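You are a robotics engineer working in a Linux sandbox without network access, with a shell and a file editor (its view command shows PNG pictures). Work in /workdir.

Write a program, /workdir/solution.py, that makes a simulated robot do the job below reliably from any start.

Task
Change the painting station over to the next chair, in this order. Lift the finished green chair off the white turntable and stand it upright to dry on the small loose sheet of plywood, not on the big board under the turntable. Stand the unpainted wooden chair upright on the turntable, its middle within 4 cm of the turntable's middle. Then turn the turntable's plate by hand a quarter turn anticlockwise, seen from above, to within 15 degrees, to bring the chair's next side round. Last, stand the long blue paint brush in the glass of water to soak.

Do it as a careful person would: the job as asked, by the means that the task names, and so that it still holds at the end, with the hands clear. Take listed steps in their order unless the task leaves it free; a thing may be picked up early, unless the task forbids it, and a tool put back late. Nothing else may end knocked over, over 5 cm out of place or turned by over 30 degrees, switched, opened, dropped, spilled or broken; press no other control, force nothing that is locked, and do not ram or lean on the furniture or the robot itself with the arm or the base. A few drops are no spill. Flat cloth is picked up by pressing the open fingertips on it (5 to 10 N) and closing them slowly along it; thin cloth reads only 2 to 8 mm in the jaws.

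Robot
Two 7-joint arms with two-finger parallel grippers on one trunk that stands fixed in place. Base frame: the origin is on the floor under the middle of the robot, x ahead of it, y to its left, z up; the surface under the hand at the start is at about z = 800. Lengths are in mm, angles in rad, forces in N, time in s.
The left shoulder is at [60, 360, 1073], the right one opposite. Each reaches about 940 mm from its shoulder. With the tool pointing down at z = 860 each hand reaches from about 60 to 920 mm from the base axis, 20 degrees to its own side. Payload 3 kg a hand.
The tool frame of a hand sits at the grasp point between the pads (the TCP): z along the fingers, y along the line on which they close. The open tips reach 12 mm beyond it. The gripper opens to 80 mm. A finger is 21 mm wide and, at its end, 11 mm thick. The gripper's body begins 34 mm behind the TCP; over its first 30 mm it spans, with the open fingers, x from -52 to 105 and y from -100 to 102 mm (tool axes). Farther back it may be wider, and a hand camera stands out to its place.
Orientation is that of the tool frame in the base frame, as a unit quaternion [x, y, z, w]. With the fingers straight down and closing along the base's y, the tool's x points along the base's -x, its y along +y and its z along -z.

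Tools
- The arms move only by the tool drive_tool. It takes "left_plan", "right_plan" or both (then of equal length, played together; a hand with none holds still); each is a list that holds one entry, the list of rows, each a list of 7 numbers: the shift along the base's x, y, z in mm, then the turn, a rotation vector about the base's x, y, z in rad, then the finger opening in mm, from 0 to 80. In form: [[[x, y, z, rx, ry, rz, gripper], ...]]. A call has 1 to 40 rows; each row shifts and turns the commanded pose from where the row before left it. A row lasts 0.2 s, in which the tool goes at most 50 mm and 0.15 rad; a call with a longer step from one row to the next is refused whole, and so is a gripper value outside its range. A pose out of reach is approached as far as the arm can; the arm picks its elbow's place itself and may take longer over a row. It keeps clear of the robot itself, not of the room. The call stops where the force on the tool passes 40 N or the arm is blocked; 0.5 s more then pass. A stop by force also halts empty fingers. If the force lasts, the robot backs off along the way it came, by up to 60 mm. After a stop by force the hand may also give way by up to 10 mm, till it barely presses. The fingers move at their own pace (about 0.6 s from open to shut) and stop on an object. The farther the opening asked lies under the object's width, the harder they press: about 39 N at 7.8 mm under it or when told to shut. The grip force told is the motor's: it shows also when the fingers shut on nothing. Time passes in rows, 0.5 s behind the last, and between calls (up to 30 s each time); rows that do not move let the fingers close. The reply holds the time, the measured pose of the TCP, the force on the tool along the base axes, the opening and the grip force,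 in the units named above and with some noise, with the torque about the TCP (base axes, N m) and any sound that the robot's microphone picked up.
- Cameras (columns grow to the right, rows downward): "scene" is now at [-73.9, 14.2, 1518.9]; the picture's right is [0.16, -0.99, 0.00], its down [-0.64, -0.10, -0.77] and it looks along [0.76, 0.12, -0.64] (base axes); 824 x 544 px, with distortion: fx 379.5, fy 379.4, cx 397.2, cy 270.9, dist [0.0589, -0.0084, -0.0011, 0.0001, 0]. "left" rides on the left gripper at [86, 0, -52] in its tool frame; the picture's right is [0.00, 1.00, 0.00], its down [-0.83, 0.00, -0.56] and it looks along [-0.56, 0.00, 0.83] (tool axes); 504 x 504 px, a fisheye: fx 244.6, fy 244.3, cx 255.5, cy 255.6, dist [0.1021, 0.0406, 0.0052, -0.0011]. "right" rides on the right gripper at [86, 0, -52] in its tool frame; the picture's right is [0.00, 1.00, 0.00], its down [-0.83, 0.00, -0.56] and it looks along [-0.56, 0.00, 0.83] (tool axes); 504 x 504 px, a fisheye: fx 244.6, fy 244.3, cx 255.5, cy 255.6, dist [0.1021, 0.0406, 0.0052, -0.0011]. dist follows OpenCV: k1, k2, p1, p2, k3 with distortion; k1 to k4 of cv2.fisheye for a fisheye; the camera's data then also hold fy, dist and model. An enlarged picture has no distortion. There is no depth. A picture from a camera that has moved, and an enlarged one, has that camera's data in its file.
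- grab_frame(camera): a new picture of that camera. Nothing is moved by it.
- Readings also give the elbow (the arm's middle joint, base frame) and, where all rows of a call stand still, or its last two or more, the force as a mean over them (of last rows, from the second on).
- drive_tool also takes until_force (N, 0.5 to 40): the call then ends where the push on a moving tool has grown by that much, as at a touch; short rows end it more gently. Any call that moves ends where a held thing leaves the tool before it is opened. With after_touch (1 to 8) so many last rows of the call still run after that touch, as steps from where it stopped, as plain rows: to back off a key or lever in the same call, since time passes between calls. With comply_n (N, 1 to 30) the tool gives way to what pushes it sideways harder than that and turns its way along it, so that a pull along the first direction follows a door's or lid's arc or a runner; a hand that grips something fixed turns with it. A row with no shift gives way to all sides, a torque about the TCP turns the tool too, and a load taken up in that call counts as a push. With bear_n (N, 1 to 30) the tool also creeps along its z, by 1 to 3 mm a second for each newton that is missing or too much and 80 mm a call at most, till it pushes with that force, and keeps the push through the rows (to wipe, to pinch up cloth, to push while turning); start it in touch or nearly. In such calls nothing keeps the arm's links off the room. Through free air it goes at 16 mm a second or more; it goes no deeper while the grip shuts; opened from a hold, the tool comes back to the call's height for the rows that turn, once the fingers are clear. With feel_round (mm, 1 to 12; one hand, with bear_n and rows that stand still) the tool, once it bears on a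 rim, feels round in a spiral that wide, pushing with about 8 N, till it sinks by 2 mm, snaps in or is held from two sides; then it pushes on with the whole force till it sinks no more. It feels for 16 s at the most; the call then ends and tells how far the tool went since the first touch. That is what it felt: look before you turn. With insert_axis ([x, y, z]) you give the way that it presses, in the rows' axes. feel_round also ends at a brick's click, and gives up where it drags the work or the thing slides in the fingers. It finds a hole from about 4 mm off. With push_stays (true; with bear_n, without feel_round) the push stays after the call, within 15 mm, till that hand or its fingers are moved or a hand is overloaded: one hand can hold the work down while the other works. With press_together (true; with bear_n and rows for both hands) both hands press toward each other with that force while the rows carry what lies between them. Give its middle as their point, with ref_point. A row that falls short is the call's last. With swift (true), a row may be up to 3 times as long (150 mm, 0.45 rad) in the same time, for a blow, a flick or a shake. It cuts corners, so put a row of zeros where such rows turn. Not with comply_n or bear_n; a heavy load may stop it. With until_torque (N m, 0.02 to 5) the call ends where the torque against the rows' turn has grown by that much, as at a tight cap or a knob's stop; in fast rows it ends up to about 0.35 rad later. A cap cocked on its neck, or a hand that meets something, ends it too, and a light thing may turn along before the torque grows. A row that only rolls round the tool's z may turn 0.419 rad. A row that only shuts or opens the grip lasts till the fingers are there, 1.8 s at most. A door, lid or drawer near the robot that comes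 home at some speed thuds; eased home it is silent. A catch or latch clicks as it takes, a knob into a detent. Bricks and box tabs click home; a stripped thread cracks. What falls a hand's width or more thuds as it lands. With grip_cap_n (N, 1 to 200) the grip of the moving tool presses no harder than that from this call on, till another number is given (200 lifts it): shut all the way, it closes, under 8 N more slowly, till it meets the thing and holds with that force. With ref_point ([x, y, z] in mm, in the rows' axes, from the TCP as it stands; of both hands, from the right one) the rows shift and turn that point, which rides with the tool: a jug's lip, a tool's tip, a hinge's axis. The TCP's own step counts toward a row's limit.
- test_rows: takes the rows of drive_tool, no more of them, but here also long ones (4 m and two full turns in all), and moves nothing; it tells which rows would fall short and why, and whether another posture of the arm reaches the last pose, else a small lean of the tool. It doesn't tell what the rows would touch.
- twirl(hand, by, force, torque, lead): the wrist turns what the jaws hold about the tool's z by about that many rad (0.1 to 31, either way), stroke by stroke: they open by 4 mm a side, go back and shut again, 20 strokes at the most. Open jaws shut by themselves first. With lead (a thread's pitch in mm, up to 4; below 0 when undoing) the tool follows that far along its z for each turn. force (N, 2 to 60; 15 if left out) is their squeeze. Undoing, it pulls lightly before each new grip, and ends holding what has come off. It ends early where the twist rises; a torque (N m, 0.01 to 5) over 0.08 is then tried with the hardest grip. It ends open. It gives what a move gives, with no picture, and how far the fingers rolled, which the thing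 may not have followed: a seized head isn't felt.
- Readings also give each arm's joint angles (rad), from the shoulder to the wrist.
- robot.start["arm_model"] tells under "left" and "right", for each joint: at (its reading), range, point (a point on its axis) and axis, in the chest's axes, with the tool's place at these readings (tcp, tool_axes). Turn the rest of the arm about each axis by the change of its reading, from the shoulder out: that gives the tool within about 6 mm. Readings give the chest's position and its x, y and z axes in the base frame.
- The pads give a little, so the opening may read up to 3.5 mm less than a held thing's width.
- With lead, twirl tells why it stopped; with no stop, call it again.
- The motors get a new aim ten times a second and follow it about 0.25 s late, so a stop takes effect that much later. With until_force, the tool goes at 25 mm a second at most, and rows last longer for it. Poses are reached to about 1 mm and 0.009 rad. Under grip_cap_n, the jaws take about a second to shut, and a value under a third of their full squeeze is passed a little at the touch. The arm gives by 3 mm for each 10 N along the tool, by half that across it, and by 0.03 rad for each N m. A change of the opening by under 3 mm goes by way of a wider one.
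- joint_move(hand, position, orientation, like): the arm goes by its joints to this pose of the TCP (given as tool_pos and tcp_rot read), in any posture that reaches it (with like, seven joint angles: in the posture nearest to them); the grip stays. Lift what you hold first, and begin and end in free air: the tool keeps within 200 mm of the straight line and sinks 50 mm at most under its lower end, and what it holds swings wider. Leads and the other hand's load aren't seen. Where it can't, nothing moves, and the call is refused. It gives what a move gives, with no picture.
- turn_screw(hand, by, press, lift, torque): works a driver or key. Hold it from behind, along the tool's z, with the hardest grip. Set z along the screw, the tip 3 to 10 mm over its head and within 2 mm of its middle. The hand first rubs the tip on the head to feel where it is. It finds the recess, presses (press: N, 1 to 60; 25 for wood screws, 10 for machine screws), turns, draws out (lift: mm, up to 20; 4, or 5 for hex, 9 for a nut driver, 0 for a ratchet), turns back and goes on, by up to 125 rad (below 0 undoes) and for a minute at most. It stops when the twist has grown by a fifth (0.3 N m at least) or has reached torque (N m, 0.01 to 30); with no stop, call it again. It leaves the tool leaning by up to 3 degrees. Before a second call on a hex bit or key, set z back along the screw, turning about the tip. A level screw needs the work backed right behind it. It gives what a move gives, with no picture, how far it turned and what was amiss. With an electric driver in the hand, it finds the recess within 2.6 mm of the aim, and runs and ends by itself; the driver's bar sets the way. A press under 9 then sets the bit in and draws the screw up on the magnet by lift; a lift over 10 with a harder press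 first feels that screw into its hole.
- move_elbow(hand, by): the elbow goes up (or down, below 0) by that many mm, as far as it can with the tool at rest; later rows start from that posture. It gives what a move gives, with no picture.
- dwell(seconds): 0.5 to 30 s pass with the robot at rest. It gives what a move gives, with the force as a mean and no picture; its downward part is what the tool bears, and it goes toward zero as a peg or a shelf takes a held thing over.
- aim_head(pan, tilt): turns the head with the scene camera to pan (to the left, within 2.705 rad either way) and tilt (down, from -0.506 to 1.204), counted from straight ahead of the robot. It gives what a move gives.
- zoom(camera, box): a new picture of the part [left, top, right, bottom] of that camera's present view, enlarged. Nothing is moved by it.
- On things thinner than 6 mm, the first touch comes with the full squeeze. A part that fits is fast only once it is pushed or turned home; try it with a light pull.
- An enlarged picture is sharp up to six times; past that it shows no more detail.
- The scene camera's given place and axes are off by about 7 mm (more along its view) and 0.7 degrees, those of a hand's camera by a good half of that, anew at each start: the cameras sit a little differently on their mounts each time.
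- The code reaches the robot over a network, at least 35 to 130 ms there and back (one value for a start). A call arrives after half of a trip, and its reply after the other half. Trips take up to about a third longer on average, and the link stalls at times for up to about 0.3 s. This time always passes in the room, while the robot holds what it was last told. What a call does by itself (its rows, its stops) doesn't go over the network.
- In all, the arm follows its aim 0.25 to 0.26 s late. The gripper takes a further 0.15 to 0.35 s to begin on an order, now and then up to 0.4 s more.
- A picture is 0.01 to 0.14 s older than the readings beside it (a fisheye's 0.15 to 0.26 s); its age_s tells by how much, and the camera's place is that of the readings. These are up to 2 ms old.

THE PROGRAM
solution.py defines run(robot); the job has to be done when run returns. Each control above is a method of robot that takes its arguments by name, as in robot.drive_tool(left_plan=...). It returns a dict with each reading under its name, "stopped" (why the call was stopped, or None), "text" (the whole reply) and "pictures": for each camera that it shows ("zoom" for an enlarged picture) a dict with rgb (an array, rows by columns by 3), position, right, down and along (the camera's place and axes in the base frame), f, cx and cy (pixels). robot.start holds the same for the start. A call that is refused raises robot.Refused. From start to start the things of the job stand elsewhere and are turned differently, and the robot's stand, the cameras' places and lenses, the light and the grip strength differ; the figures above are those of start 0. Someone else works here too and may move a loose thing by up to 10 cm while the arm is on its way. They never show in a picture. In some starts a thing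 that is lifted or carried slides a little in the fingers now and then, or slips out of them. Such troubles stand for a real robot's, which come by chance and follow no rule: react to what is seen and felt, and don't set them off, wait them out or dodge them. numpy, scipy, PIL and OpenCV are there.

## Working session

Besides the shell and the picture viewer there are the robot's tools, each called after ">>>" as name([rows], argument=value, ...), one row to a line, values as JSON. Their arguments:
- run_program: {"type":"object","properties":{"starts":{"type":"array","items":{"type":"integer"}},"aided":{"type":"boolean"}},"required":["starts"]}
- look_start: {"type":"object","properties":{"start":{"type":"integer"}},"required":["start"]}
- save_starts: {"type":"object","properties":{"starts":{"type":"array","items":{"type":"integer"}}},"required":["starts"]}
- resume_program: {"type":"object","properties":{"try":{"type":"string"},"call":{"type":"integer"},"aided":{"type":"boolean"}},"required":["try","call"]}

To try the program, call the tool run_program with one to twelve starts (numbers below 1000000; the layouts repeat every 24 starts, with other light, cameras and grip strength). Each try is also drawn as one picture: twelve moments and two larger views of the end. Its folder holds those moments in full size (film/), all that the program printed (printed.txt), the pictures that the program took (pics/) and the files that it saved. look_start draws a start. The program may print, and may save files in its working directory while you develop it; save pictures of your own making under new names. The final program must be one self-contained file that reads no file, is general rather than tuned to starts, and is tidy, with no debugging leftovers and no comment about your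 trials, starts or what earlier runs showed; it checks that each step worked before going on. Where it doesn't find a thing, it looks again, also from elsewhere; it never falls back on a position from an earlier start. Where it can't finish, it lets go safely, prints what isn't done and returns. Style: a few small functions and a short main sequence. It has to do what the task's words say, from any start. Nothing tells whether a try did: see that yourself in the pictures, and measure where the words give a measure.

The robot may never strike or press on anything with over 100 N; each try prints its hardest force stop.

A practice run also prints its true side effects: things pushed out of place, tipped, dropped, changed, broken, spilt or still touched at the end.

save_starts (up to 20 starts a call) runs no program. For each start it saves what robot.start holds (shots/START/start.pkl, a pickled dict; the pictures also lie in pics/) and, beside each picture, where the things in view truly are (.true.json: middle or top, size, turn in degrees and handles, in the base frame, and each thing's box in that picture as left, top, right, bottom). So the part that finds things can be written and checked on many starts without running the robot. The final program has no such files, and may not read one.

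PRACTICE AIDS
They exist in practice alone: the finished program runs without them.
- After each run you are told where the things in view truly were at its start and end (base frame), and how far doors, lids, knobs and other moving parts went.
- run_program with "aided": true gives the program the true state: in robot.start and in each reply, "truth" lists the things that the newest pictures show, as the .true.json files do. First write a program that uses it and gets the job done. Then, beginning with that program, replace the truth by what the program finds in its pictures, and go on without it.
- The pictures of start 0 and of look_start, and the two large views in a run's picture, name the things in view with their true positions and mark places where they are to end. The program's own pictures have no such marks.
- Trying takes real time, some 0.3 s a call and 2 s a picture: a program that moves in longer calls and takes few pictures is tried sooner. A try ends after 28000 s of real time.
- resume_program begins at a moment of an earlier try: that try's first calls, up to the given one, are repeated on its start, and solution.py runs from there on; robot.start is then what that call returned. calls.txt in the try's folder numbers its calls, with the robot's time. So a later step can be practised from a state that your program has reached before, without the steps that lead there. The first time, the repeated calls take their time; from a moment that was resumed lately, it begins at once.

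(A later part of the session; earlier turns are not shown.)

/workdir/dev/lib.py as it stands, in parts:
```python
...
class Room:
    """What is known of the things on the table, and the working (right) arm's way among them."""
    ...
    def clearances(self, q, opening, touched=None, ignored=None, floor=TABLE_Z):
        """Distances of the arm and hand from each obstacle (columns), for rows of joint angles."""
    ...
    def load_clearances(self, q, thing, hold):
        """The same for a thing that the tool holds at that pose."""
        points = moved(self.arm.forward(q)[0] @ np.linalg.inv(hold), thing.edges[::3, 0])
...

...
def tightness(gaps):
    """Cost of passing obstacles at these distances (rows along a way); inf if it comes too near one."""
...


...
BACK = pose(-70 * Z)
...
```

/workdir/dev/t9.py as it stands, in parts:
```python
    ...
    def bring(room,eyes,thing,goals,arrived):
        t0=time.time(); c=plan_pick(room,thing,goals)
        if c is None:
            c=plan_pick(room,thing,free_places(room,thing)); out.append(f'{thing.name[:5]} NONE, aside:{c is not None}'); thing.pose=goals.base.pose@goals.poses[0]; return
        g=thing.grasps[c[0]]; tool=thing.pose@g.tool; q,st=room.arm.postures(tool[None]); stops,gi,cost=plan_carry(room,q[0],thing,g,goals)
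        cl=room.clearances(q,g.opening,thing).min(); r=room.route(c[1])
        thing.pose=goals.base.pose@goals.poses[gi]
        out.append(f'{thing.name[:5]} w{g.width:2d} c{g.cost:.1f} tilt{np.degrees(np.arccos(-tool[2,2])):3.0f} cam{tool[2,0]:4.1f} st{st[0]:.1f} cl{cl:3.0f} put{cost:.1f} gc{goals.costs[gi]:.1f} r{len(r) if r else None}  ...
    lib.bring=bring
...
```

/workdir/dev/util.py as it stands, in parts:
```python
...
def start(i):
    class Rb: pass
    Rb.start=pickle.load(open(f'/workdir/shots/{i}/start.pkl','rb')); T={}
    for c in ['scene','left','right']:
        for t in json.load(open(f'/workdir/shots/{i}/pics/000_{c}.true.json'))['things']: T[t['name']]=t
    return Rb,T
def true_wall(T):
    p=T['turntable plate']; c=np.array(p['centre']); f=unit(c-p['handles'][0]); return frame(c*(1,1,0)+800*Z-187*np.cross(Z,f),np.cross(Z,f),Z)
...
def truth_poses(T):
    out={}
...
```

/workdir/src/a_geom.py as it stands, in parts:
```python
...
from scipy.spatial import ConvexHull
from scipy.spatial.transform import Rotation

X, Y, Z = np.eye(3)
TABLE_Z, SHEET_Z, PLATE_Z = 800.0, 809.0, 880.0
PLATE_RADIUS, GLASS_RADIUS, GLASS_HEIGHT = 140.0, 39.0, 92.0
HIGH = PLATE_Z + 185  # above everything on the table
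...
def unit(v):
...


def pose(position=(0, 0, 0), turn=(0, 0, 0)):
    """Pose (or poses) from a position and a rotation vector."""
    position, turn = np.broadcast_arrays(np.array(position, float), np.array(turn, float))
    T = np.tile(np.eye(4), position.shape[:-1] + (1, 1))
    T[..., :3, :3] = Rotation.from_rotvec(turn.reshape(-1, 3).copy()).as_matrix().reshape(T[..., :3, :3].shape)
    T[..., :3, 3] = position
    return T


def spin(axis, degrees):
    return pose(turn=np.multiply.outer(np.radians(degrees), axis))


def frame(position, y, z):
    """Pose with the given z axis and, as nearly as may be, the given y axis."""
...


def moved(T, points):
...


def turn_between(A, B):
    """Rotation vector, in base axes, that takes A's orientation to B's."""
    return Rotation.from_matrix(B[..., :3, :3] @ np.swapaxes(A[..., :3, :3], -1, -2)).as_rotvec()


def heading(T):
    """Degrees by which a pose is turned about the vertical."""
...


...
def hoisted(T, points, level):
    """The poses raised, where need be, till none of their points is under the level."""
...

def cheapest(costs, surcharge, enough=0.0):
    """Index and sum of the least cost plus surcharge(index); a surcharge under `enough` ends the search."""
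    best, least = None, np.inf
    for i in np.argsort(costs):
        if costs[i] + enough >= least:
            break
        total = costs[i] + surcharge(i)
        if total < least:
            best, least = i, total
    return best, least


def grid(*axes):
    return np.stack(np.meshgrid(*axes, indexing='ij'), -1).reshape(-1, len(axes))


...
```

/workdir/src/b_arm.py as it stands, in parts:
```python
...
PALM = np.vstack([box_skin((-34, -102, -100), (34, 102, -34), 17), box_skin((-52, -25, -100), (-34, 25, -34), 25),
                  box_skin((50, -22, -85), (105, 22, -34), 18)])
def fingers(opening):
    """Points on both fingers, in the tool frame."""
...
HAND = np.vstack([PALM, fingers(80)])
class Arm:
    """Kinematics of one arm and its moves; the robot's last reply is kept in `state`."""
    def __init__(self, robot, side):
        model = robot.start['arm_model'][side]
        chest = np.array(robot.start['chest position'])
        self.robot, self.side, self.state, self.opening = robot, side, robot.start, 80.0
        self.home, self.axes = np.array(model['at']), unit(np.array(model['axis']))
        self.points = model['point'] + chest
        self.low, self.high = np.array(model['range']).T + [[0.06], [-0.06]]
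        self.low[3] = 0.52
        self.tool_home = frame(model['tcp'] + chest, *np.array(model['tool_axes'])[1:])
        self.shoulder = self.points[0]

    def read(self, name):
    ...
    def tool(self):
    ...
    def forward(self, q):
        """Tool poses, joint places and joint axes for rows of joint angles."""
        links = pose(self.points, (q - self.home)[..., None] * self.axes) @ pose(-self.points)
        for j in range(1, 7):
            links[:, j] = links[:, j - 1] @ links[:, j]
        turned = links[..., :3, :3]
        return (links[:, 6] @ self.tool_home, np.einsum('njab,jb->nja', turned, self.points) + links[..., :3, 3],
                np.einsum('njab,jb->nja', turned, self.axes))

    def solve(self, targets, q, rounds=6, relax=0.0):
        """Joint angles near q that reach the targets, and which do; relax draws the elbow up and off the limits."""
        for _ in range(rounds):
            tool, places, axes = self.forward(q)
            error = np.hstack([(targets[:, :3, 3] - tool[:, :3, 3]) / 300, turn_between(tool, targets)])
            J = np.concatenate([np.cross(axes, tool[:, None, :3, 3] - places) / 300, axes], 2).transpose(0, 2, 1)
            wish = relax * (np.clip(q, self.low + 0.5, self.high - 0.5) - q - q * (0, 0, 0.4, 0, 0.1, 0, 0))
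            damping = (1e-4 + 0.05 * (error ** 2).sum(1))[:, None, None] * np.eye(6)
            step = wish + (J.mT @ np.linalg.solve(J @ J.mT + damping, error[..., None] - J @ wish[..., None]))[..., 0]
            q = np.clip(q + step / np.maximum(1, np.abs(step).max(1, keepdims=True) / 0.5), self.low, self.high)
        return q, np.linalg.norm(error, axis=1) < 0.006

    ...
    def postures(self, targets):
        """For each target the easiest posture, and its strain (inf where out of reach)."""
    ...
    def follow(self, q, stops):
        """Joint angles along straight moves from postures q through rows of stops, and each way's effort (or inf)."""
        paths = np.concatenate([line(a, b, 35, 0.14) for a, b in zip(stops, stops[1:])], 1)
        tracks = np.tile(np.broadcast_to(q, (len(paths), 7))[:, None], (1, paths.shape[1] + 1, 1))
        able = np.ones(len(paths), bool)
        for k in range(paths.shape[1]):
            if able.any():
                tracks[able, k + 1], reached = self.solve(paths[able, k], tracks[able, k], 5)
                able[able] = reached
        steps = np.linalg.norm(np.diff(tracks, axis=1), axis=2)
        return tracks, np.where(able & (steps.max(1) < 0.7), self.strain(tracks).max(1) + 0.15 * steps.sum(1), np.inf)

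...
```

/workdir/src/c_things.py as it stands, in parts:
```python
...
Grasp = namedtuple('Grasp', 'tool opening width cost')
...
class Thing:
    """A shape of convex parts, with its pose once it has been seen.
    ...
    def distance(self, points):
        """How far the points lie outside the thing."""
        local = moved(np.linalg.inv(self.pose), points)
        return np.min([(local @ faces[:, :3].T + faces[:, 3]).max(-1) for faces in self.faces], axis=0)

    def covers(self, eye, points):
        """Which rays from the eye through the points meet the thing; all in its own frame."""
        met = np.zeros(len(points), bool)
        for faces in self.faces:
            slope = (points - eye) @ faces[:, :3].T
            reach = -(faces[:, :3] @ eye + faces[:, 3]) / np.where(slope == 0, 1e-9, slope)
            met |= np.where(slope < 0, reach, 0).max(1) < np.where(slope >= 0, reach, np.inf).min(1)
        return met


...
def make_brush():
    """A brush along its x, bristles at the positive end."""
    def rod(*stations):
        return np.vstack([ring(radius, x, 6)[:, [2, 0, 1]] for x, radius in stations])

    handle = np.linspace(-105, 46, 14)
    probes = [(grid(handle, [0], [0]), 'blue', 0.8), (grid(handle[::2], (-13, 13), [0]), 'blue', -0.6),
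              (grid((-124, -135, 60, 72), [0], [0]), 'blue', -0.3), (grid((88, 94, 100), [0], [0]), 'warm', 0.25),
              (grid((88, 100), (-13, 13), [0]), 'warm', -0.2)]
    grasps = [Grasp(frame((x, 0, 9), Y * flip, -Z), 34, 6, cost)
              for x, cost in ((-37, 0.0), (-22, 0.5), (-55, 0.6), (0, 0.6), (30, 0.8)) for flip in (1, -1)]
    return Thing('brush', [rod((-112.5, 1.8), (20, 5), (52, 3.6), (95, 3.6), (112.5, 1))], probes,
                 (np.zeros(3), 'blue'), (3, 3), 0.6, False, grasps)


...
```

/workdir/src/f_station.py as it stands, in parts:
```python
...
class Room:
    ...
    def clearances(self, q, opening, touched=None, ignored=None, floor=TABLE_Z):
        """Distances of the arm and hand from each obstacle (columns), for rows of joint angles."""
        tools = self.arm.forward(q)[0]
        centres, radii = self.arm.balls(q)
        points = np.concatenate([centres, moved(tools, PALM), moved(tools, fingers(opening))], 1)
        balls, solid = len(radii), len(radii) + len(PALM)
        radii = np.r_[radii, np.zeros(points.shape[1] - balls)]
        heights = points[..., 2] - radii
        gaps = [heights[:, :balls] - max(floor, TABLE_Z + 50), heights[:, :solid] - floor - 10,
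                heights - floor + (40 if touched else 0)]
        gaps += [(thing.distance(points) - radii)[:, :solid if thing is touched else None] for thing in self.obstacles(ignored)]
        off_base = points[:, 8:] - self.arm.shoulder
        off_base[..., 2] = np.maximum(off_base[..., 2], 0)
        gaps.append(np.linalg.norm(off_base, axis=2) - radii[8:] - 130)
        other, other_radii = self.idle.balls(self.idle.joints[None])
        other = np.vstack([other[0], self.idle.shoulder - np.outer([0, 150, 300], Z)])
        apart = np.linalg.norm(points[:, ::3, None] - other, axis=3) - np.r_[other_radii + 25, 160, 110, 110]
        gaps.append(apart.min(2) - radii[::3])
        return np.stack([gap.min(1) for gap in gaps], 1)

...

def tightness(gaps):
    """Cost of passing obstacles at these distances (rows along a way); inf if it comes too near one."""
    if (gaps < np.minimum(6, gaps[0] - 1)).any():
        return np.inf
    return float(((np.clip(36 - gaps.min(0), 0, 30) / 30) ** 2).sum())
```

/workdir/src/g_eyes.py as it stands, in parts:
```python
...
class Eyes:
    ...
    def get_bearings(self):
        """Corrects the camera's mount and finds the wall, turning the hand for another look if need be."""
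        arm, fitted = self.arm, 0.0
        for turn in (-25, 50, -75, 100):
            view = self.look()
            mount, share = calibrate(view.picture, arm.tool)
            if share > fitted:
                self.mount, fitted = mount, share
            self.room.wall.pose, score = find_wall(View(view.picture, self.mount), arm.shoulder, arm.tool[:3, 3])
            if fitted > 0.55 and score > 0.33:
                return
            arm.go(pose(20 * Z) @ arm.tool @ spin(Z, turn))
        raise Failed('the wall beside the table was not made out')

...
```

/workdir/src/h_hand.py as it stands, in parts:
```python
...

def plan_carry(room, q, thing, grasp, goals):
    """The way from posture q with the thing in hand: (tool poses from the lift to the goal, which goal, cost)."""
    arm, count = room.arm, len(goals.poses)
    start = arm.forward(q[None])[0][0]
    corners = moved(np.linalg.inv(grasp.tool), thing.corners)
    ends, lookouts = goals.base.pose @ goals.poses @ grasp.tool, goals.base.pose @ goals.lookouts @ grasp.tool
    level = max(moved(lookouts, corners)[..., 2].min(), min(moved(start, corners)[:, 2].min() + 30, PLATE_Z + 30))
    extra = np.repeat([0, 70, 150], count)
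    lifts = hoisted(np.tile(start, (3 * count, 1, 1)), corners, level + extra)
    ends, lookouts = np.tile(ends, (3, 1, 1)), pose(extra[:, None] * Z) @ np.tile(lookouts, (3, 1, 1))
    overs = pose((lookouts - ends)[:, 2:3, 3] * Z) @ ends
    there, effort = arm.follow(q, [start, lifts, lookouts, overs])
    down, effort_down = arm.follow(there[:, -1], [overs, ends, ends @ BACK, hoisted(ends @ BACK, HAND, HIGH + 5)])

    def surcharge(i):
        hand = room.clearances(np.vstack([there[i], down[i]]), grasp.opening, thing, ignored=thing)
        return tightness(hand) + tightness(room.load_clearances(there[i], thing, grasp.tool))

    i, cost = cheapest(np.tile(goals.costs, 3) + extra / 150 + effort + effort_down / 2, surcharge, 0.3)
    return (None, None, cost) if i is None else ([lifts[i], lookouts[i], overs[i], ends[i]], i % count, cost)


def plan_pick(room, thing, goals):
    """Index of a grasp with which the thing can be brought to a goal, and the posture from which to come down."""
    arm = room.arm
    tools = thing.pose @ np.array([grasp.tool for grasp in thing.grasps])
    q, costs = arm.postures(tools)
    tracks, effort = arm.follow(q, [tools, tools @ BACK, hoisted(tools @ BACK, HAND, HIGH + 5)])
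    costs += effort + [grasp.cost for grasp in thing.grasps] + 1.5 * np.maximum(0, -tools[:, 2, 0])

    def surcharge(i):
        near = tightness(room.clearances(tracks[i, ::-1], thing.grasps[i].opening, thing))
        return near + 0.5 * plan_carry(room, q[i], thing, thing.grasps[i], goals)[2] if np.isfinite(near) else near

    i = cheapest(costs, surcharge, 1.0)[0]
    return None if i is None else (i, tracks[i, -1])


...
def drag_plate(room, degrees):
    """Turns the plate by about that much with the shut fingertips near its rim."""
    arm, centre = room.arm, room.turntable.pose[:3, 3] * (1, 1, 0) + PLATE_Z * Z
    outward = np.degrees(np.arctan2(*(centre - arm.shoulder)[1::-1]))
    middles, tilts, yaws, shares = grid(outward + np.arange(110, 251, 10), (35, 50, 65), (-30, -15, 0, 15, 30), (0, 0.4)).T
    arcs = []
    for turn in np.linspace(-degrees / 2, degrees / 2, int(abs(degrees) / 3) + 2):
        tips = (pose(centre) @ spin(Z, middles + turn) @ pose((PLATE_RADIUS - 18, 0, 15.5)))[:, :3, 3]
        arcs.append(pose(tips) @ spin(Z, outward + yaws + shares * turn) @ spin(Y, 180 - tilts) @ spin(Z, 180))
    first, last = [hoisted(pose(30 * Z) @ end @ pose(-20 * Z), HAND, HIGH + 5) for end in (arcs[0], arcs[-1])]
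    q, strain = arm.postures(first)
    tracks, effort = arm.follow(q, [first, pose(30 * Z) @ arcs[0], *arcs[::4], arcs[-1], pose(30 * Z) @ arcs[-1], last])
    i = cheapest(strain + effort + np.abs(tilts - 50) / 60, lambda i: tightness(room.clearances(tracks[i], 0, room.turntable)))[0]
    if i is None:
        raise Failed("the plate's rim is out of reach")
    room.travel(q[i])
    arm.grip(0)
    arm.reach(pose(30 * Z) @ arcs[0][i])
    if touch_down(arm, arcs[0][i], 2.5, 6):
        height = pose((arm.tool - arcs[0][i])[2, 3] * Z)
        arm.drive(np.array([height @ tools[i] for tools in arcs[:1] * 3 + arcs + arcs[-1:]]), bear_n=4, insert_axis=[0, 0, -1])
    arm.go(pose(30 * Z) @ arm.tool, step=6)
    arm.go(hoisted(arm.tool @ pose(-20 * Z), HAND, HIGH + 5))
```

```bash
cat /tmp/a.txt /tmp/b.txt; top -bn1 | head -12
```

```text
0 green w67 c0.5 tilt 30 cam-0.5 st0.1 cl 19 put1.7 gc0.0 r2 10s | woode w67 c0.3 tilt 66 cam 0.9 st0.3 cl 22 put3.6 gc1.3 r2 41s | brush w 6 c0.0 tilt  0 cam 0.0 st0.0 cl 38 put1.8 gc0.0 r1 18s
1 green w 8 c0.0 tilt 31 cam 0.5 st0.0 cl 17 put1.5 gc0.0 r1 10s | woode w67 c0.5 tilt 45 cam 0.7 st0.0 cl 14 put2.8 gc0.0 r1 79s | brush NONE, aside:False
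2 green w 8 c0.0 tilt 31 cam 0.5 st0.0 cl 17 put1.6 gc0.0 r1 10s | woode w 8 c0.0 tilt 31 cam 0.5 st0.0 cl 17 put1.5 gc0.0 r1 15s | brush NONE, aside:False
3 green w 8 c0.0 tilt 31 cam 0.5 st0.0 cl 17 put1.5 gc0.0 r1 9s | woode w 8 c0.0 tilt 90 cam 1.0 st0.1 cl 28 put1.9 gc0.0 r1 15s | brush NONE, aside:False
4 green w 8 c0.0 tilt 46 cam 0.7 st0.1 cl 13 put1.4 gc0.0 r1 19s | woode w 8 c0.0 tilt 31 cam 0.5 st0.0 cl 17 put1.7 gc0.0 r1 12s | brush w 6 c0.0 tilt  0 cam 0.0 st0.0 cl 38 put2.0 gc0.0 r1 26s
5 green w67 c0.3 tilt 54 cam 0.8 st0.1 cl 14 put2.2 gc0.0 r2 9s | woode w67 c0.3 tilt 84 cam 1.0 st0.1 cl 20 put2.7 gc0.0 r3 67s | brush w 6 c0.0 tilt  0 cam 0.0 st0.1 cl-29 put4.2 gc0.0 r2 136s
12 green w 8 c0.0 tilt  9 cam 0.0 st0.0 cl 18 put1.4 gc0.0 r1 7s | woode w 8 c0.0 tilt 31 cam 0.5 st0.0 cl 17 put2.7 gc0.0 r2 69s | brush w 6 c0.0 tilt  0 cam 0.0 st0.0 cl 19 put1.9 gc0.0 r1 48s
13 green w67 c0.5 tilt 60 cam 0.9 st0.1 cl 16 put2.2 gc0.0 r1 7s | woode w 8 c0.0 tilt 31 cam 0.5 st0.1 cl 17 put1.6 gc0.0 r2 17s | brush NONE, aside:True
14 green w 8 c0.0 tilt 31 cam 0.5 st0.0 cl 17 put1.4 gc0.0 r1 12s | woode w 8 c0.0 tilt  9 cam 0.0 st0.0 cl 18 put1.5 gc0.0 r1 17s | brush w 6 c0.0 tilt  0 cam 0.0 st0.0 cl 38 put1.7 gc0.0 r2 32s
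15 green w 8 c0.0 tilt 31 cam 0.5 st0.0 cl 17 put1.5 gc0.0 r1 9s | woode w 8 c0.0 tilt 31 cam 0.5 st0.0 cl 17 put1.5 gc0.0 r1 8s | brush w 6 c0.5 tilt  0 cam 0.0 st0.8 cl 10 put4.1 gc0.0 r1 120s
16 green w67 c0.3 tilt 39 cam 0.6 st0.0 cl 13 put1.5 gc0.0 r1 26s | woode w 8 c0.0 tilt 17 cam 0.3 st0.0 cl 14 put2.2 gc0.0 r1 31s | brush w 6 c0.0 tilt  0 cam 0.0 st0.9 cl 17 put3.4 gc0.0 r1 55s
top - 12:00:02 up  1:24,  0 users,  load average: 2.00, 1.78, 1.19
Tasks: 77 total, 3 running, 74 sleep, 0 d-sleep, 0 stopped, 0 zombie
%Cpu(s): 93.0 us,  7.0 sy,  0.0 ni,  0.0 id,  0.0 wa,  0.0 hi,  0.0 si,  0.0 st 
MiB Mem :   3987.3 total,   3432.6 free,    505.0 used,    267.0 buff/cache     
MiB Swap:      0.0 total,      0.0 free,      0.0 used.   3482.3 avail Mem 

  PID USER      PR  NI    VIRT    RES    SHR S  %CPU  %MEM     TIME+ COMMAND
 2167 agent     20   0  417044 111596  45852 R 100.0   2.7   9:38.74 python3.13
 2166 agent     20   0  415076 109544  45832 R  95.6   2.7   9:38.04 python3.13
    1 root      10 -10   67540  13216  10048 S   0.0   0.3   0:18.58 process_a+
    2 root      20   0       0      0      0 S   0.0   0.0   0:00.00 kthreadd
    3 root      20   0       0      0      0 S   0.0   0.0   0:00.00 pool_work+
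```

```bash
kill -- -$(cat /tmp/bash_jobs.1000/49491f4e19a8/pid); cd /workdir/dev; cat >> util.py <<'EOF'
def true_room(i):
    Rb,T=start(i); TP=truth_poses(T); room=Room(Rb); room.wall.pose=true_wall(T)@pose(4*Y)
    for k,v in TP.items(): getattr(room,k).pose=v
    room.turntable.pose=pose(room.turntable.pose[:3,3]); room.glass.pose=pose(room.glass.pose[:3,3])
    room.idle.state=dict(Rb.start); room.idle.state['left_joint angles']=[-0.57,-0.9,-0.33,2.46,-0.25,1.56,-0.78]
    return room
EOF
cat > t10.py <<'EOF'
from util import *
for i in range(24):
    room=true_room(i); arm=room.arm; thing=room.brush
    tools = thing.pose @ np.array([grasp.tool for grasp in thing.grasps])
    q, costs = arm.postures(tools)
    tracks, effort = arm.follow(q, [tools, tools @ BACK, hoisted(tools @ BACK, HAND, HIGH + 5)])
    L=lambda t: np.linalg.solve(room.wall.pose,t.pose)
    c=room.clearances(tracks[0,::-1],34,thing).min(0)
    print(i,'brush',L(thing)[:2,3].round(),round(heading(L(thing))),'glass',L(room.glass)[:2,3].round(),costs[:2],effort[:2],c.round().astype(int),tools[0,:3,0]@thing.pose[:3,0])
EOF
python3 t10.py
```

```text
0 brush [-584.  447.] 100 glass [-430.  321.] [0.05 0.48] [0.22  inf] [ 42  38  42  33 377 159  40  39 378 254 181 336] -0.999999999999
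1 brush [-597.  266.] 13 glass [-621.  377.] [inf inf] [inf inf] [107  84 106  73 356 170  14  86 375 178  98 373] -0.9999999999989997
2 brush [-590.  130.] -10 glass [-631.  244.] [inf inf] [inf inf] [111  87 112  13 334 254  41  89 365 174 103 381] -0.9999999999990001
3 brush [-634.  243.] -55 glass [-552.  420.] [ inf 1.96] [inf inf] [ 28  20  27 -99 403 173  44  25 445 192  39 420] -0.9999999999989998
4 brush [-447.  352.] 129 glass [-642.  530.] [0. 0.] [0.13 0.13] [ 42  38  42 127 208 168 117  39 195 145 266 475] -0.9999999999989997
5 brush [-507.   98.] 127 glass [-421.  329.] [0.09 0.09] [0.27 0.27] [ 42  38  42 -29 251 312 121  39 399  43 200 398] -0.999999999999
6 brush [-611.  352.] -149 glass [-461.  203.] [0.51 0.51] [0.75 0.75] [ 42  38  42 -10 372 119  58  39 449 248 169 325] -0.9999999999989998
7 brush [-597.  375.] 149 glass [-424.  252.] [0.48 0.48] [0.71 0.72] [ 42  38  42   2 344  39  28  39 474 249 119 365] -0.9999999999989998
8 brush [-453.  142.] 106 glass [-505.  346.] [0.29 0.29] [0.5 0.5] [ 42  38  42  -1 205 385  86  39 287  24 139 412] -0.9999999999990001Traceback (most recent call last):
  File "/workdir/dev/t10.py", line 3, in <module>
    room=true_room(i); arm=room.arm; thing=room.brush
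  File "/workdir/dev/util.py", line 44, in true_room
    room.turntable.pose=pose(room.turntable.pose[:3,3]); room.glass.pose=pose(room.glass.pose[:3,3])
                             ~~~~~~~~~~~~~~~~~~~^^^^^^
TypeError: 'NoneType' object is not subscriptable
```

```bash
cd /workdir/dev; cat > t10.py <<'EOF'
from util import *
for i in range(24):
    Rb,T=start(i); TP=truth_poses(T)
    if len(TP)<6: print(i,'has',list(TP), list(T)[:12])
    if 'brush' not in TP: continue
    arm=Arm(Rb,'right'); B=TP['brush']
    G=np.array([frame((-37,0,9),Y*f,-Z) for f in (1,-1)])
    row=[]
    for pitch in (-30,-15,0,15,30):
        q,c=arm.postures((B@G[0]@spin(Y,pitch))[None]); row.append('%.1f(%.2f)'%(c[0],q[0,3]))
    p=(B@G[0])[:3,3]-arm.shoulder
    print(i,'d',round(np.hypot(*p[:2])),'rel heading',round((heading(B)-np.degrees(np.arctan2(p[1],p[0]))+180)%360-180),'wall',round(np.linalg.solve(true_wall(T),(B@G[0])[:,3])[1]) if 'turntable plate' in T else None,round(heading(B)),row,'glass d',round(np.hypot(*(TP['glass'][:2,3]-arm.shoulder[:2]))) if 'glass' in TP else None)
print(Rb.start['arm_model']['right'])
EOF
python3 t10.py
```

```text
0 d 417 rel heading 64 wall 415 100 ['0.2(2.61)', '0.1(2.65)', '0.0(2.66)', '0.0(2.56)', '0.0(2.43)'] glass d 509
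1 d 248 rel heading -9 wall 262 13 ['inf(2.98)', 'inf(2.98)', 'inf(2.98)', 'inf(2.98)', '0.4(2.84)'] glass d 322
2 d 250 rel heading 8 wall 140 -10 ['inf(2.98)', '1.7(2.85)', 'inf(2.98)', 'inf(2.98)', '0.4(2.83)'] glass d 235
3 d 281 rel heading -78 wall 277 -55 ['1.9(2.94)', 'inf(2.98)', 'inf(2.97)', '1.0(2.98)', '0.7(2.89)'] glass d 443
4 d 502 rel heading 116 wall 327 129 ['0.0(2.15)', '0.0(2.28)', '0.0(2.38)', '0.0(2.41)', '0.1(2.37)'] glass d 417
5 d 405 rel heading 148 wall 72 127 ['0.0(2.37)', '0.0(2.54)', '0.1(2.70)', '0.2(2.67)', '0.4(2.62)'] glass d 457
6 d 352 rel heading 175 wall 375 -149 ['0.0(2.51)', '0.1(2.70)', '0.5(2.86)', 'inf(2.98)', 'inf(2.98)'] glass d 405
7 d 355 rel heading 116 wall 360 149 ['0.0(2.63)', '0.2(2.75)', '0.5(2.85)', '0.4(2.80)', '0.4(2.77)'] glass d 449
8 d 376 rel heading 115 wall 110 106 ['0.0(2.57)', '0.1(2.69)', '0.3(2.79)', '0.3(2.75)', '0.3(2.71)'] glass d 359
9 has ['green', 'wooden', 'sheet', 'glass', 'brush'] ['finished model chair', 'plywood sheet', 'small wooden chair', 'turntable plate', 'blue art brush', 'rinsing glass', 'teach arm upper link', 'teach arm fore link']
9 d 391 rel heading -126 wall 374 -94 ['0.6(2.42)', 'inf(2.61)', '1.1(2.74)', '0.2(2.72)', '0.3(2.68)'] glass d 334
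10 d 357 rel heading -176 wall 180 108 ['0.0(2.49)', '0.1(2.68)', '0.5(2.85)', '0.4(2.67)', 'inf(2.98)'] glass d 378
11 d 339 rel heading -36 wall 298 -13 ['inf(2.98)', '0.5(2.76)', '0.7(2.90)', '0.2(2.76)', '0.0(2.59)'] glass d 283
12 d 503 rel heading -27 wall 485 12 ['0.4(2.51)', '0.0(2.50)', '0.0(2.38)', '0.0(2.20)', '0.0(2.00)'] glass d 452
13 d 259 rel heading 30 wall 113 6 ['inf(2.98)', '1.2(2.93)', 'inf(2.98)', 'inf(2.98)', '0.4(2.83)'] glass d 448
14 d 435 rel heading -45 wall 464 -2 ['0.8(2.51)', '0.1(2.61)', '0.0(2.60)', '0.0(2.47)', '0.0(2.30)'] glass d 256
15 d 314 rel heading 19 wall 118 10 ['inf(2.98)', '0.6(2.79)', '1.0(2.98)', '0.4(2.82)', '0.0(2.64)'] glass d 276
16 d 321 rel heading 155 wall 130 139 ['0.0(2.63)', '0.3(2.80)', '0.9(2.96)', '0.6(2.69)', '0.9(2.82)'] glass d 434
17 d 364 rel heading 98 wall 122 83 ['0.1(2.66)', '0.2(2.74)', '0.4(2.83)', '0.3(2.77)', '0.2(2.71)'] glass d 538
18 d 257 rel heading 17 wall 182 20 ['inf(2.98)', '1.0(2.88)', 'inf(2.98)', 'inf(2.98)', '0.4(2.82)'] glass d 496
19 d 447 rel heading 109 wall 139 105 ['0.0(2.37)', '0.0(2.48)', '0.0(2.57)', '0.0(2.56)', '0.1(2.51)'] glass d 500
20 d 404 rel heading -126 wall 131 -138 ['0.7(2.44)', 'inf(2.57)', '0.9(2.69)', '0.2(2.68)', '0.2(2.65)'] glass d 444
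21 d 506 rel heading -61 wall 432 -30 ['0.7(2.48)', '0.0(2.41)', '0.0(2.37)', '0.0(2.26)', '0.0(2.13)'] glass d 484
22 d 311 rel heading -95 wall 363 -56 ['1.2(2.88)', '1.5(2.96)', 'inf(2.86)', '0.8(2.91)', '0.6(2.85)'] glass d 455
23 d 363 rel heading -156 wall 125 -171 ['0.1(2.49)', '0.2(2.67)', '1.0(2.83)', '0.4(2.73)', 'inf(2.97)'] glass d 258
{'at': [0.03613, -0.97372, -0.02635, 2.71119, -0.02217, 1.40412, 0.02496], 'range': [[-2.86234, 2.86234], [-1.72788, 1.72788], [-2.86234, 2.86234], [0.10472, 3.03687], [-2.86234, 2.86234], [-0.57596, 3.12414], [-3.64774, 2.07694]], 'point': [[60.0, -360.0, 0.0], [60.0, -360.0, 0.0], [-201.2, -369.4, 177.6], [-154.8, -369.9, 245.9], [237.5, -362.0, 263.5], [237.5, -362.0, 263.5], [325.5, -359.8, 156.5]], 'axis': [[0.0, 0.0, 1.0], [-0.0361, 0.9993, 0.0], [-0.8265, -0.0299, 0.5622], [-0.0213, 0.9995, 0.0218], [0.9858, 0.0246, -0.1659], [-0.0249, 0.9997, 0.0], [0.0, 0.0, -1.0]], 'slides': [False, False, False, False, False, False, False], 'tcp': [325.5, -359.8, 56.5], 'tool_axes': [[-1.0, -0.0001, 0.0], [-0.0001, 1.0, 0.0], [0.0, 0.0, -1.0]]}
```

```bash
cd /workdir; python3 - <<'EOF'
p='src/a_geom.py'; s=open(p).read()
old=s[s.index("def pose("):s.index("def spin(")]
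new='''def pose(position=(0, 0, 0), turn=(0, 0, 0)):
    """Pose (or poses) from a position and a rotation vector."""
    position, turn = np.broadcast_arrays(np.array(position, float), np.array(turn, float))
    angle = np.linalg.norm(turn, axis=-1)[..., None, None] + 1e-12
    K = (turn @ CROSS).reshape(turn.shape + (3,)) / angle
    T = np.zeros(position.shape[:-1] + (4, 4))
    T[..., :3, :3], T[..., :3, 3], T[..., 3, 3] = np.eye(3) + np.sin(angle) * K + (1 - np.cos(angle)) * K @ K, position, 1
    return T


'''
s=s.replace(old,new)
s=s.replace("X, Y, Z = np.eye(3)\n","X, Y, Z = np.eye(3)\nCROSS = np.cross(np.eye(3), np.eye(3)[:, None]).reshape(3, 9)\n")
s=s.replace("Rotation.from_matrix(B[..., :3, :3] @ np.swapaxes(A[..., :3, :3], -1, -2)).as_rotvec()","rotation_vector(B[..., :3, :3] @ np.swapaxes(A[..., :3, :3], -1, -2))")
s=s.replace('''def turn_between(''','''def rotation_vector(R):
    sines = R.reshape(R.shape[:-2] + (9,)) @ CROSS.T / 2
    cosine = (np.trace(R, axis1=-2, axis2=-1) - 1) / 2
    if cosine.min() < -0.9999:
        return Rotation.from_matrix(R).as_rotvec()
    return unit(sines) * np.arctan2(np.linalg.norm(sines, axis=-1), cosine)[..., None]


def turn_between(''')
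old=s[s.index("def cheapest("):s.index("def grid(")]
new='''def cheapest(costs, surcharge, rivals=5):
    """Index and sum of the least cost plus surcharge(index), among the first few that have a finite one."""
    totals = {}
    for i in np.argsort(costs):
        if len(totals) >= rivals or costs[i] >= min(totals.values(), default=np.inf):
            break
        total = costs[i] + surcharge(i)
        if np.isfinite(total):
            totals[i] = total
    return min(totals.items(), key=lambda item: item[1], default=(None, np.inf))


'''
s=s.replace(old,new); open(p,'w').write(s)

p='src/c_things.py'; s=open(p).read()
s=s.replace('''        return np.min([(local @ faces[:, :3].T + faces[:, 3]).max(-1) for faces in self.faces], axis=0)
''','''        gaps = np.maximum(self.corners.min(0) - local, local - self.corners.max(0)).max(-1)
        near = gaps < 50
        gaps[near] = np.min([(local[near] @ faces[:, :3].T + faces[:, 3]).max(-1) for faces in self.faces], axis=0)
        return gaps
''')
old=s[s.index("    grasps = [Grasp(frame((x, 0, 9)"):s.index("    return Thing('brush'")]
new='''    grasps = [Grasp(pose((x, 0, -3)) @ spin(Y, pitch) @ frame((10.5 * np.sign(pitch), 0, 12), Y * flip, -Z), 34, 6, cost + abs(pitch) / 30)
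              for x, cost in ((-37, 0.0), (-55, 0.5), (-20, 0.4), (5, 0.6), (35, 0.8))
              for pitch in (0, -15, 15, -30, 30) for flip in (1, -1)]
'''
s=s.replace(old,new); open(p,'w').write(s)

p='src/b_arm.py'; s=open(p).read()
s=s.replace('''            damping = (''','''            if relax and self.wall is not None:
                crowded = np.clip(1.8 - (places[:, 3:4] - self.wall[:3, 3]) @ self.wall[:3, 1] / 100, 0, 1)
                wish[:, :3] += relax * crowded * (np.cross(axes[:, :3], places[:, 3:4] - places[:, :3]) @ self.wall[:3, 1]) / 200
            damping = (''')
s=s.replace("relax draws the elbow up and off the limits","relax draws them off the limits and the wall")
s=s.replace("self.shoulder = self.points[0]","self.shoulder, self.wall = self.points[0], None")
s=s.replace("self.solve(paths[able, k], tracks[able, k], 5)","self.solve(paths[able, k], tracks[able, k], 4)")
open(p,'w').write(s)

p='src/g_eyes.py'; s=open(p).read()
s=s.replace('''            if fitted > 0.55 and score > 0.33:
''','''            if fitted > 0.55 and score > 0.33:
                arm.wall = self.room.wall.pose
''')
open(p,'w').write(s)

p='src/h_hand.py'; s=open(p).read()
old=s[s.index("def plan_carry("):s.index("def plan_pick(")]
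new='''def plan_carry(room, q, thing, grasp, goals):
    """The way from posture q with the thing in hand: (tool poses from the lift to the goal, which goal, cost)."""
    arm, start = room.arm, room.arm.forward(q[None])[0][0]
    corners = moved(np.linalg.inv(grasp.tool), thing.corners)
    ends = goals.base.pose @ goals.poses @ grasp.tool
    reachable = np.isfinite(goals.costs + arm.postures(ends)[1]) & (moved(ends, PALM)[..., 2].min(1) > TABLE_Z + 15)
    which, ends = np.flatnonzero(reachable), ends[reachable]
    for extra in (0, 70, 150) if len(which) else ():
        lookouts = pose(extra * Z) @ goals.base.pose @ goals.lookouts[which] @ grasp.tool
        level = max(moved(lookouts, corners)[..., 2].min(), min(moved(start, corners)[:, 2].min(), PLATE_Z) + 30 + extra)
        lift = hoisted(start, corners, level)
        overs = pose((lookouts - ends)[:, 2:3, 3] * Z) @ ends
        there, effort = arm.follow(q, [start, np.broadcast_to(lift, ends.shape), lookouts, overs])
        down, effort_down = arm.follow(there[:, -1], [overs, ends, ends @ BACK, hoisted(ends @ BACK, HAND, HIGH + 5)])

        def surcharge(i):
            cost = tightness(room.load_clearances(there[i], thing, grasp.tool))
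            if np.isfinite(cost):
                cost += tightness(room.clearances(np.vstack([there[i], down[i]]), grasp.opening, thing, ignored=thing))
            return cost

        i, cost = cheapest(goals.costs[which] + extra / 150 + effort + effort_down / 2, surcharge)
        if i is not None:
            return [lift, lookouts[i], overs[i], ends[i]], which[i], cost
    return None, None, np.inf


'''
s=s.replace(old,new)
s=s.replace("cheapest(costs, surcharge, 1.0)[0]","cheapest(costs, surcharge, 4)[0]")
open(p,'w').write(s)

p='dev/util.py'; s=open(p).read()
s=s.replace("    return Rb,T\n","""    if 'turntable' not in T and 'turntable plate' in T: T['turntable']={'top':list(np.array(T['turntable plate']['centre'])+8*Z),'yaw':0}
    return Rb,T
""")
s=s.replace("    return room\n","    room.arm.wall=room.wall.pose\n    return room\n")
open(p,'w').write(s)
p='dev/t9.py'; s=open(p).read()
a=s.index("    Rb,T=start(i); TP"); b=s.index("    out=[]")
s=s[:a]+"    room=true_room(i)\n"+s[b:]
s=s.replace("cl=room.clearances(q,g.opening,thing).min(); ","cl=room.clearances(q,g.opening,thing).min(); x=g.tool[0,3]; ").replace("w{g.width:2d}","w{g.width:2d} x{x:3.0f}")
open(p,'w').write(s)
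EOF
sh dev/mk.sh; cd dev; python3 - <<'EOF'
from util import *
r=np.random.default_rng(0).normal(size=(5,3))
print(abs(pose(turn=r)[:,:3,:3]-Rotation.from_rotvec(r).as_matrix()).max(), abs(rotation_vector(pose(turn=r/2)[:,:3,:3])-r/2).max(), pose((1,2,3)))
b=make_brush()
for g in b.grasps[:10]: print(g.tool[:3,3], moved(g.tool,fingers(10))[:,2].min().round(1), moved(g.tool,fingers(10))[moved(g.tool,fingers(10))[:,2].argmin()].round(), moved(g.tool,PALM)[:,2].min().round())
EOF
OMP_NUM_THREADS=1 timeout 300 python3 -m cProfile -s tottime t9.py "[0,1]" | head -24
```

```text
9.67559365960824e-13 1.4501733147653795e-12 [[1. 0. 0. 1.]
 [0. 1. 0. 2.]
 [0. 0. 1. 3.]
 [0. 0. 0. 1.]]
[-37.   0.   9.] -3.0 [-27.   5.  -3.] 43.0
[-37.   0.   9.] -3.0 [-47.  -5.  -3.] 43.0
[-50.25   0.     5.87] -8.4 [-57.   5.  -8.] 12.0
[-50.25   0.     5.87] -8.4 [-57.  -5.  -8.] 25.0
[-23.75   0.     5.87] -8.4 [-17.   5.  -8.] 25.0
[-23.75   0.     5.87] -8.4 [-17.  -5.  -8.] 12.0
[-52.09   0.     2.14] -13.5 [-55.   5. -13.] -21.0
[-52.09   0.     2.14] -13.5 [-55.  -5. -13.] 6.0
[-21.91   0.     2.14] -13.5 [-19.   5. -13.] 6.0
[-21.91   0.     2.14] -13.5 [-19.  -5. -13.] -21.0
0 green w67 x  0 c0.3 tilt 81 cam 1.0 st0.5 cl 26 put2.0 gc0.0 r1 3s | woode w 8 x-28 c0.0 tilt 75 cam 1.0 st0.3 cl-123 put3.0 gc0.0 r1 7s | brush w 6 x-37 c0.0 tilt  0 cam 0.0 st0.0 cl 38 put1.8 gc0.0 r1 25s
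1 green w 8 x-28 c0.0 tilt 31 cam 0.5 st0.0 cl 17 put1.5 gc0.0 r1 5s | woode w 8 x-28 c0.0 tilt  9 cam-0.0 st0.0 cl-84 put5.0 gc1.3 r1 2s | brush NONE, aside:False
         4114555 function calls (4099889 primitive calls) in 45.090 seconds

   Ordered by: internal time

   ncalls  tottime  percall  cumtime  percall filename:lineno(function)
   157062   10.375    0.000   10.375    0.000 {method 'reduce' of 'numpy.ufunc' objects}
    21222    4.486    0.000    4.486    0.000 {built-in method numpy._core._multiarray_umath.c_einsum}
     7455    3.932    0.001   14.480    0.002 lib.py:298(distance)
     9641    3.356    0.000    3.415    0.000 lib.py:47(moved)
    22671    3.013    0.000    5.390    0.000 lib.py:27(pose)
      662    3.005    0.005   21.618    0.033 lib.py:629(clearances)
     1647    2.350    0.001   17.356    0.011 lib.py:155(solve)
    50870    2.041    0.000    4.723    0.000 _linalg.py:2623(norm)
    10611    2.006    0.000   11.758    0.001 lib.py:146(forward)
     8003    0.857    0.000    1.165    0.000 _linalg.py:382(solve)
    26045    0.689    0.000    0.878    0.000 _stride_tricks_impl.py:340(_broadcast_to)
     9943    0.638    0.000    1.620    0.000 numeric.py:1556(cross)
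     8618    0.408    0.000    1.256    0.000 lib.py:51(rotation_vector)
     8618    0.341    0.000    1.658    0.000 lib.py:59(turn_between)
    59858    0.331    0.000    0.486    0.000 numeric.py:1420(normalize_axis_tuple)
     8063    0.284    0.000    0.534    0.000 _linalg.py:557(inv)
    29929    0.250    0.000    0.851    0.000 numeric.py:1482(moveaxis)
```

```bash
cd /workdir; python3 - <<'EOF'
p='src/c_things.py'; s=open(p).read()
old=s[s.index("        local = moved(np.linalg.inv(self.pose), points)"):s.index("    def covers(")]
new='''        local = self.pose[:3, :3].T @ (points.reshape(-1, 3) - self.pose[:3, 3]).T
        gaps = np.maximum(self.corners.min(0)[:, None] - local, local - self.corners.max(0)[:, None]).max(0)
        near = gaps < 110
        gaps[near] = np.min([(faces[:, :3] @ local[:, near] + faces[:, 3:]).max(0) for faces in self.faces], axis=0)
        return gaps.reshape(points.shape[:-1])

'''
s=s.replace(old,new)
s=s.replace("frame((10.5 * np.sign(pitch), 0, 12)","frame((-10.5 * np.sign(pitch), 0, 12)")
open(p,'w').write(s)
p='src/f_station.py'; s=open(p).read()
old=s[s.index("def tightness("):]
new='''def tightness(gaps, from_here=False):
    """Cost of passing obstacles at these distances (rows along a way); inf if it comes too near one."""
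    if (gaps < (np.minimum(6, gaps[0] - 1) if from_here else 6)).any():
        return np.inf
    return float(((np.clip(36 - gaps.min(0), 0, 30) / 30) ** 2).sum())
'''
s=s.replace(old,new)
s=s.replace('''        apart = np.linalg.norm(points[:, ::3, None] - other, axis=3) - np.r_[other_radii + 25, 160, 110, 110]
        gaps.append(apart.min(2) - radii[::3])
''','''        few = np.r_[:balls, balls:len(radii):6]
        apart = cdist(other, points[:, few].reshape(-1, 3)) - np.r_[other_radii + 25, 160, 110, 110][:, None]
        gaps.append(apart.min(0).reshape(len(q), -1) - radii[few])
''')
open(p,'w').write(s)
p='src/a_geom.py'; s=open(p).read()
s=s.replace("from scipy.spatial.transform","from scipy.spatial.distance import cdist\nfrom scipy.spatial.transform")
open(p,'w').write(s)
p='src/h_hand.py'; s=open(p).read()
s=s.replace("room.load_clearances(there[i], thing, grasp.tool))","room.load_clearances(there[i], thing, grasp.tool), True)").replace("thing, ignored=thing))","thing, ignored=thing), True)")
s=s.replace("tracks[i, ::-1]","tracks[i]")
open(p,'w').write(s)
p='src/b_arm.py'; s=open(p).read()
old=s[s.index("        turned = links"):s.index("    def solve(")]
new='''        return links[:, 6] @ self.tool_home, moved(links, self.points[:, None])[:, :, 0], (links[..., :3, :3] @ self.axes[..., None])[..., 0]

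'''
s=s.replace(old,new); open(p,'w').write(s)
EOF
sh dev/mk.sh; cd dev; export OMP_NUM_THREADS=1; timeout 560 python3 t9.py "range(0,12)" > /tmp/a.txt 2>&1 & OMP_NUM_THREADS=1 timeout 560 python3 t9.py "range(12,24)" > /tmp/b.txt 2>&1; wait; cat /tmp/a.txt /tmp/b.txt
```

```text
0 green w67 x  0 c0.5 tilt 30 cam-0.5 st0.1 cl 19 put1.7 gc0.0 r2 1s | woode w67 x  0 c0.3 tilt 66 cam 0.9 st0.3 cl 22 put3.6 gc1.3 r2 3s | brush w 6 x-37 c0.0 tilt  0 cam 0.0 st0.0 cl 38 put1.8 gc0.0 r1 8s
1 green w 8 x-28 c0.0 tilt 31 cam 0.5 st0.0 cl 17 put1.5 gc0.0 r1 4s | woode w67 x  0 c0.5 tilt 45 cam 0.7 st0.0 cl 14 put2.8 gc0.0 r1 2s | brush NONE, aside:False
2 green w 8 x-28 c0.0 tilt 31 cam 0.5 st0.0 cl 17 put1.6 gc0.0 r1 3s | woode w 8 x 28 c0.0 tilt 31 cam 0.5 st0.0 cl 17 put1.5 gc0.0 r1 2s | brush NONE, aside:True
3 green w 8 x-28 c0.0 tilt 31 cam 0.5 st0.0 cl 17 put1.5 gc0.0 r1 3s | woode w 8 x-28 c0.0 tilt 60 cam 0.9 st0.1 cl 19 put1.7 gc0.0 r1 3s | brush w 6 x-58 c1.5 tilt 30 cam 0.5 st0.8 cl 11 put4.0 gc0.3 r1 26s
4 green w 8 x 28 c0.0 tilt 46 cam 0.7 st0.1 cl 13 put1.4 gc0.0 r1 3s | woode w 8 x-28 c0.0 tilt 31 cam 0.5 st0.0 cl 17 put1.7 gc0.0 r1 2s | brush w 6 x-37 c0.0 tilt  0 cam 0.0 st0.0 cl 38 put2.0 gc0.0 r1 9s
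5 green w67 x  0 c0.3 tilt 39 cam 0.6 st0.2 cl 13 put1.9 gc0.0 r2 2s | woode w67 x  0 c0.3 tilt 54 cam 0.8 st0.0 cl 14 put2.6 gc0.0 r2 2s | brush NONE, aside:True
6 green w67 x  0 c0.3 tilt 84 cam 1.0 st0.3 cl 20 put3.0 gc0.0 r2 3s | woode w67 x  0 c0.3 tilt 81 cam 1.0 st0.1 cl 26 put1.8 gc0.0 r2 3s | brush w 6 x-30 c0.5 tilt 15 cam 0.3 st0.1 cl 26 put2.8 gc0.0 r1 3s
7 green w67 x  0 c0.3 tilt 54 cam 0.8 st0.1 cl 14 put1.9 gc0.0 r1 6s | woode w 8 x 28 c0.0 tilt 31 cam 0.5 st0.0 cl 17 put1.9 gc0.0 r1 2s | brush w 6 x-30 c0.5 tilt 15 cam 0.3 st0.2 cl 26 put3.4 gc0.3 r1 7s
8 green w67 x  0 c0.3 tilt 39 cam 0.6 st0.0 cl 13 put1.6 gc0.0 r1 4s | woode w 8 x 28 c0.0 tilt 31 cam 0.5 st0.0 cl 17 put1.5 gc0.0 r1 2s | brush w 6 x-20 c0.4 tilt  0 cam 0.0 st0.3 cl 16 put3.9 gc0.3 r1 51s
9 green w67 x  0 c0.3 tilt 21 cam 0.4 st0.0 cl 16 put1.4 gc0.0 r1 3s | woode w 8 x-28 c0.0 tilt 31 cam 0.5 st0.0 cl 17 put1.8 gc0.0 r1 2s | brush w 6 x-30 c0.5 tilt 15 cam 0.3 st0.0 cl 22 put2.5 gc0.0 r1 15s
10 green w 8 x-28 c0.0 tilt 60 cam 0.9 st0.1 cl 19 put1.6 gc0.0 r2 2s | woode w 8 x 28 c0.0 tilt 17 cam 0.3 st0.0 cl 15 put1.5 gc0.0 r2 2s | brush w 6 x-30 c0.5 tilt 15 cam 0.3 st0.1 cl 26 put2.6 gc0.0 r1 5s
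11 green w 8 x 28 c0.0 tilt  9 cam-0.0 st0.0 cl 18 put1.4 gc0.0 r1 2s | woode w 8 x-28 c0.0 tilt  9 cam-0.0 st0.0 cl 18 put1.4 gc0.0 r1 1s | brush w 6 x-44 c0.5 tilt 15 cam 0.3 st0.3 cl 26 put2.2 gc0.0 r1 37s
12 green w 8 x 28 c0.0 tilt  9 cam-0.0 st0.0 cl 18 put1.4 gc0.0 r1 3s | woode w 8 x-28 c0.0 tilt 31 cam 0.5 st0.0 cl 17 put2.7 gc0.0 r2 2s | brush w 6 x-37 c0.0 tilt  0 cam 0.0 st0.0 cl 19 put1.9 gc0.0 r1 15s
13 green w67 x  0 c0.5 tilt 60 cam 0.9 st0.1 cl 16 put2.0 gc0.0 r1 2s | woode w 8 x 28 c0.0 tilt 17 cam 0.3 st0.0 cl 15 put1.8 gc0.0 r2 3s | brush NONE, aside:True
14 green w 8 x 28 c0.0 tilt 31 cam 0.5 st0.0 cl 17 put1.4 gc0.0 r1 3s | woode w 8 x 28 c0.0 tilt  9 cam-0.0 st0.0 cl 18 put1.5 gc0.0 r1 2s | brush w 6 x-37 c0.0 tilt  0 cam 0.0 st0.0 cl 38 put1.7 gc0.0 r2 12s
15 green w 8 x 28 c0.0 tilt 31 cam 0.5 st0.0 cl 17 put1.4 gc0.0 r1 3s | woode w 8 x-28 c0.0 tilt 31 cam 0.5 st0.0 cl 17 put1.5 gc0.0 r1 2s | brush w 6 x-44 c0.5 tilt 15 cam 0.3 st0.4 cl  8 put3.4 gc0.0 r1 55s
16 green w67 x  0 c0.3 tilt 39 cam 0.6 st0.0 cl 13 put1.5 gc0.0 r1 3s | woode w 8 x 28 c0.0 tilt 17 cam 0.3 st0.0 cl 14 put2.2 gc0.0 r1 2s | brush w 6 x-37 c0.0 tilt  0 cam 0.0 st0.9 cl 17 put3.5 gc0.0 r1 7s
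17 green w 8 x-28 c0.0 tilt 31 cam 0.5 st0.0 cl 17 put1.4 gc0.0 r1 2s | woode w 8 x-28 c0.0 tilt 17 cam 0.3 st0.0 cl 15 put1.5 gc0.0 r1 1s | brush w 6 x-37 c0.0 tilt  0 cam 0.0 st0.4 cl 11 put3.1 gc0.0 r1 6s
18 green w 8 x-28 c0.0 tilt 31 cam 0.5 st0.0 cl 17 put1.9 gc0.0 r2 3s | woode w 8 x-28 c0.0 tilt 90 cam 1.0 st0.4 cl 21 put3.5 gc0.0 r2 2s | brush w 6 x-58 c1.5 tilt 30 cam 0.5 st0.6 cl 11 put3.8 gc0.3 r1 41s
19 green w 8 x-28 c0.0 tilt 31 cam-0.5 st0.0 cl 17 put1.5 gc0.0 r1 2s | woode w67 x  0 c0.5 tilt 45 cam 0.7 st0.3 cl 14 put1.9 gc0.0 r1 2s | brush w 6 x-37 c0.0 tilt  0 cam 0.0 st0.0 cl 28 put2.1 gc0.0 r1 5s
20 green w67 x  0 c0.3 tilt 39 cam 0.6 st0.0 cl 13 put1.7 gc0.0 r2 4s | woode w 8 x-28 c0.0 tilt 31 cam 0.5 st0.0 cl 17 put2.2 gc0.0 r2 2s | brush w 6 x-30 c0.5 tilt 15 cam 0.3 st0.0 cl 26 put2.9 gc0.0 r2 13s
21 green w67 x  0 c0.3 tilt 39 cam 0.6 st0.0 cl 13 put1.6 gc0.0 r2 2s | woode w67 x  0 c0.3 tilt 39 cam 0.6 st0.0 cl 13 put2.1 gc0.0 r2 3s | brush w 6 x-37 c0.0 tilt  0 cam 0.0 st0.0 cl 38 put1.9 gc0.0 r1 10s
22 green w 8 x-28 c0.0 tilt 31 cam 0.5 st0.0 cl 17 put1.4 gc0.0 r1 1s | woode w 8 x-28 c0.0 tilt 31 cam 0.5 st0.0 cl 17 put1.5 gc0.0 r1 1s | brush w 6 x-48 c1.0 tilt 15 cam-0.3 st1.4 cl 12 put3.9 gc0.0 r1 19s
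23 green w67 x  0 c0.5 tilt 60 cam 0.9 st0.1 cl 16 put1.6 gc0.0 r1 3s | woode w67 x  0 c0.5 tilt 45 cam 0.7 st0.1 cl 14 put2.1 gc0.0 r1 1s | brush w 6 x-30 c0.5 tilt 15 cam 0.3 st0.1 cl 15 put3.1 gc0.0 r1 4s
```

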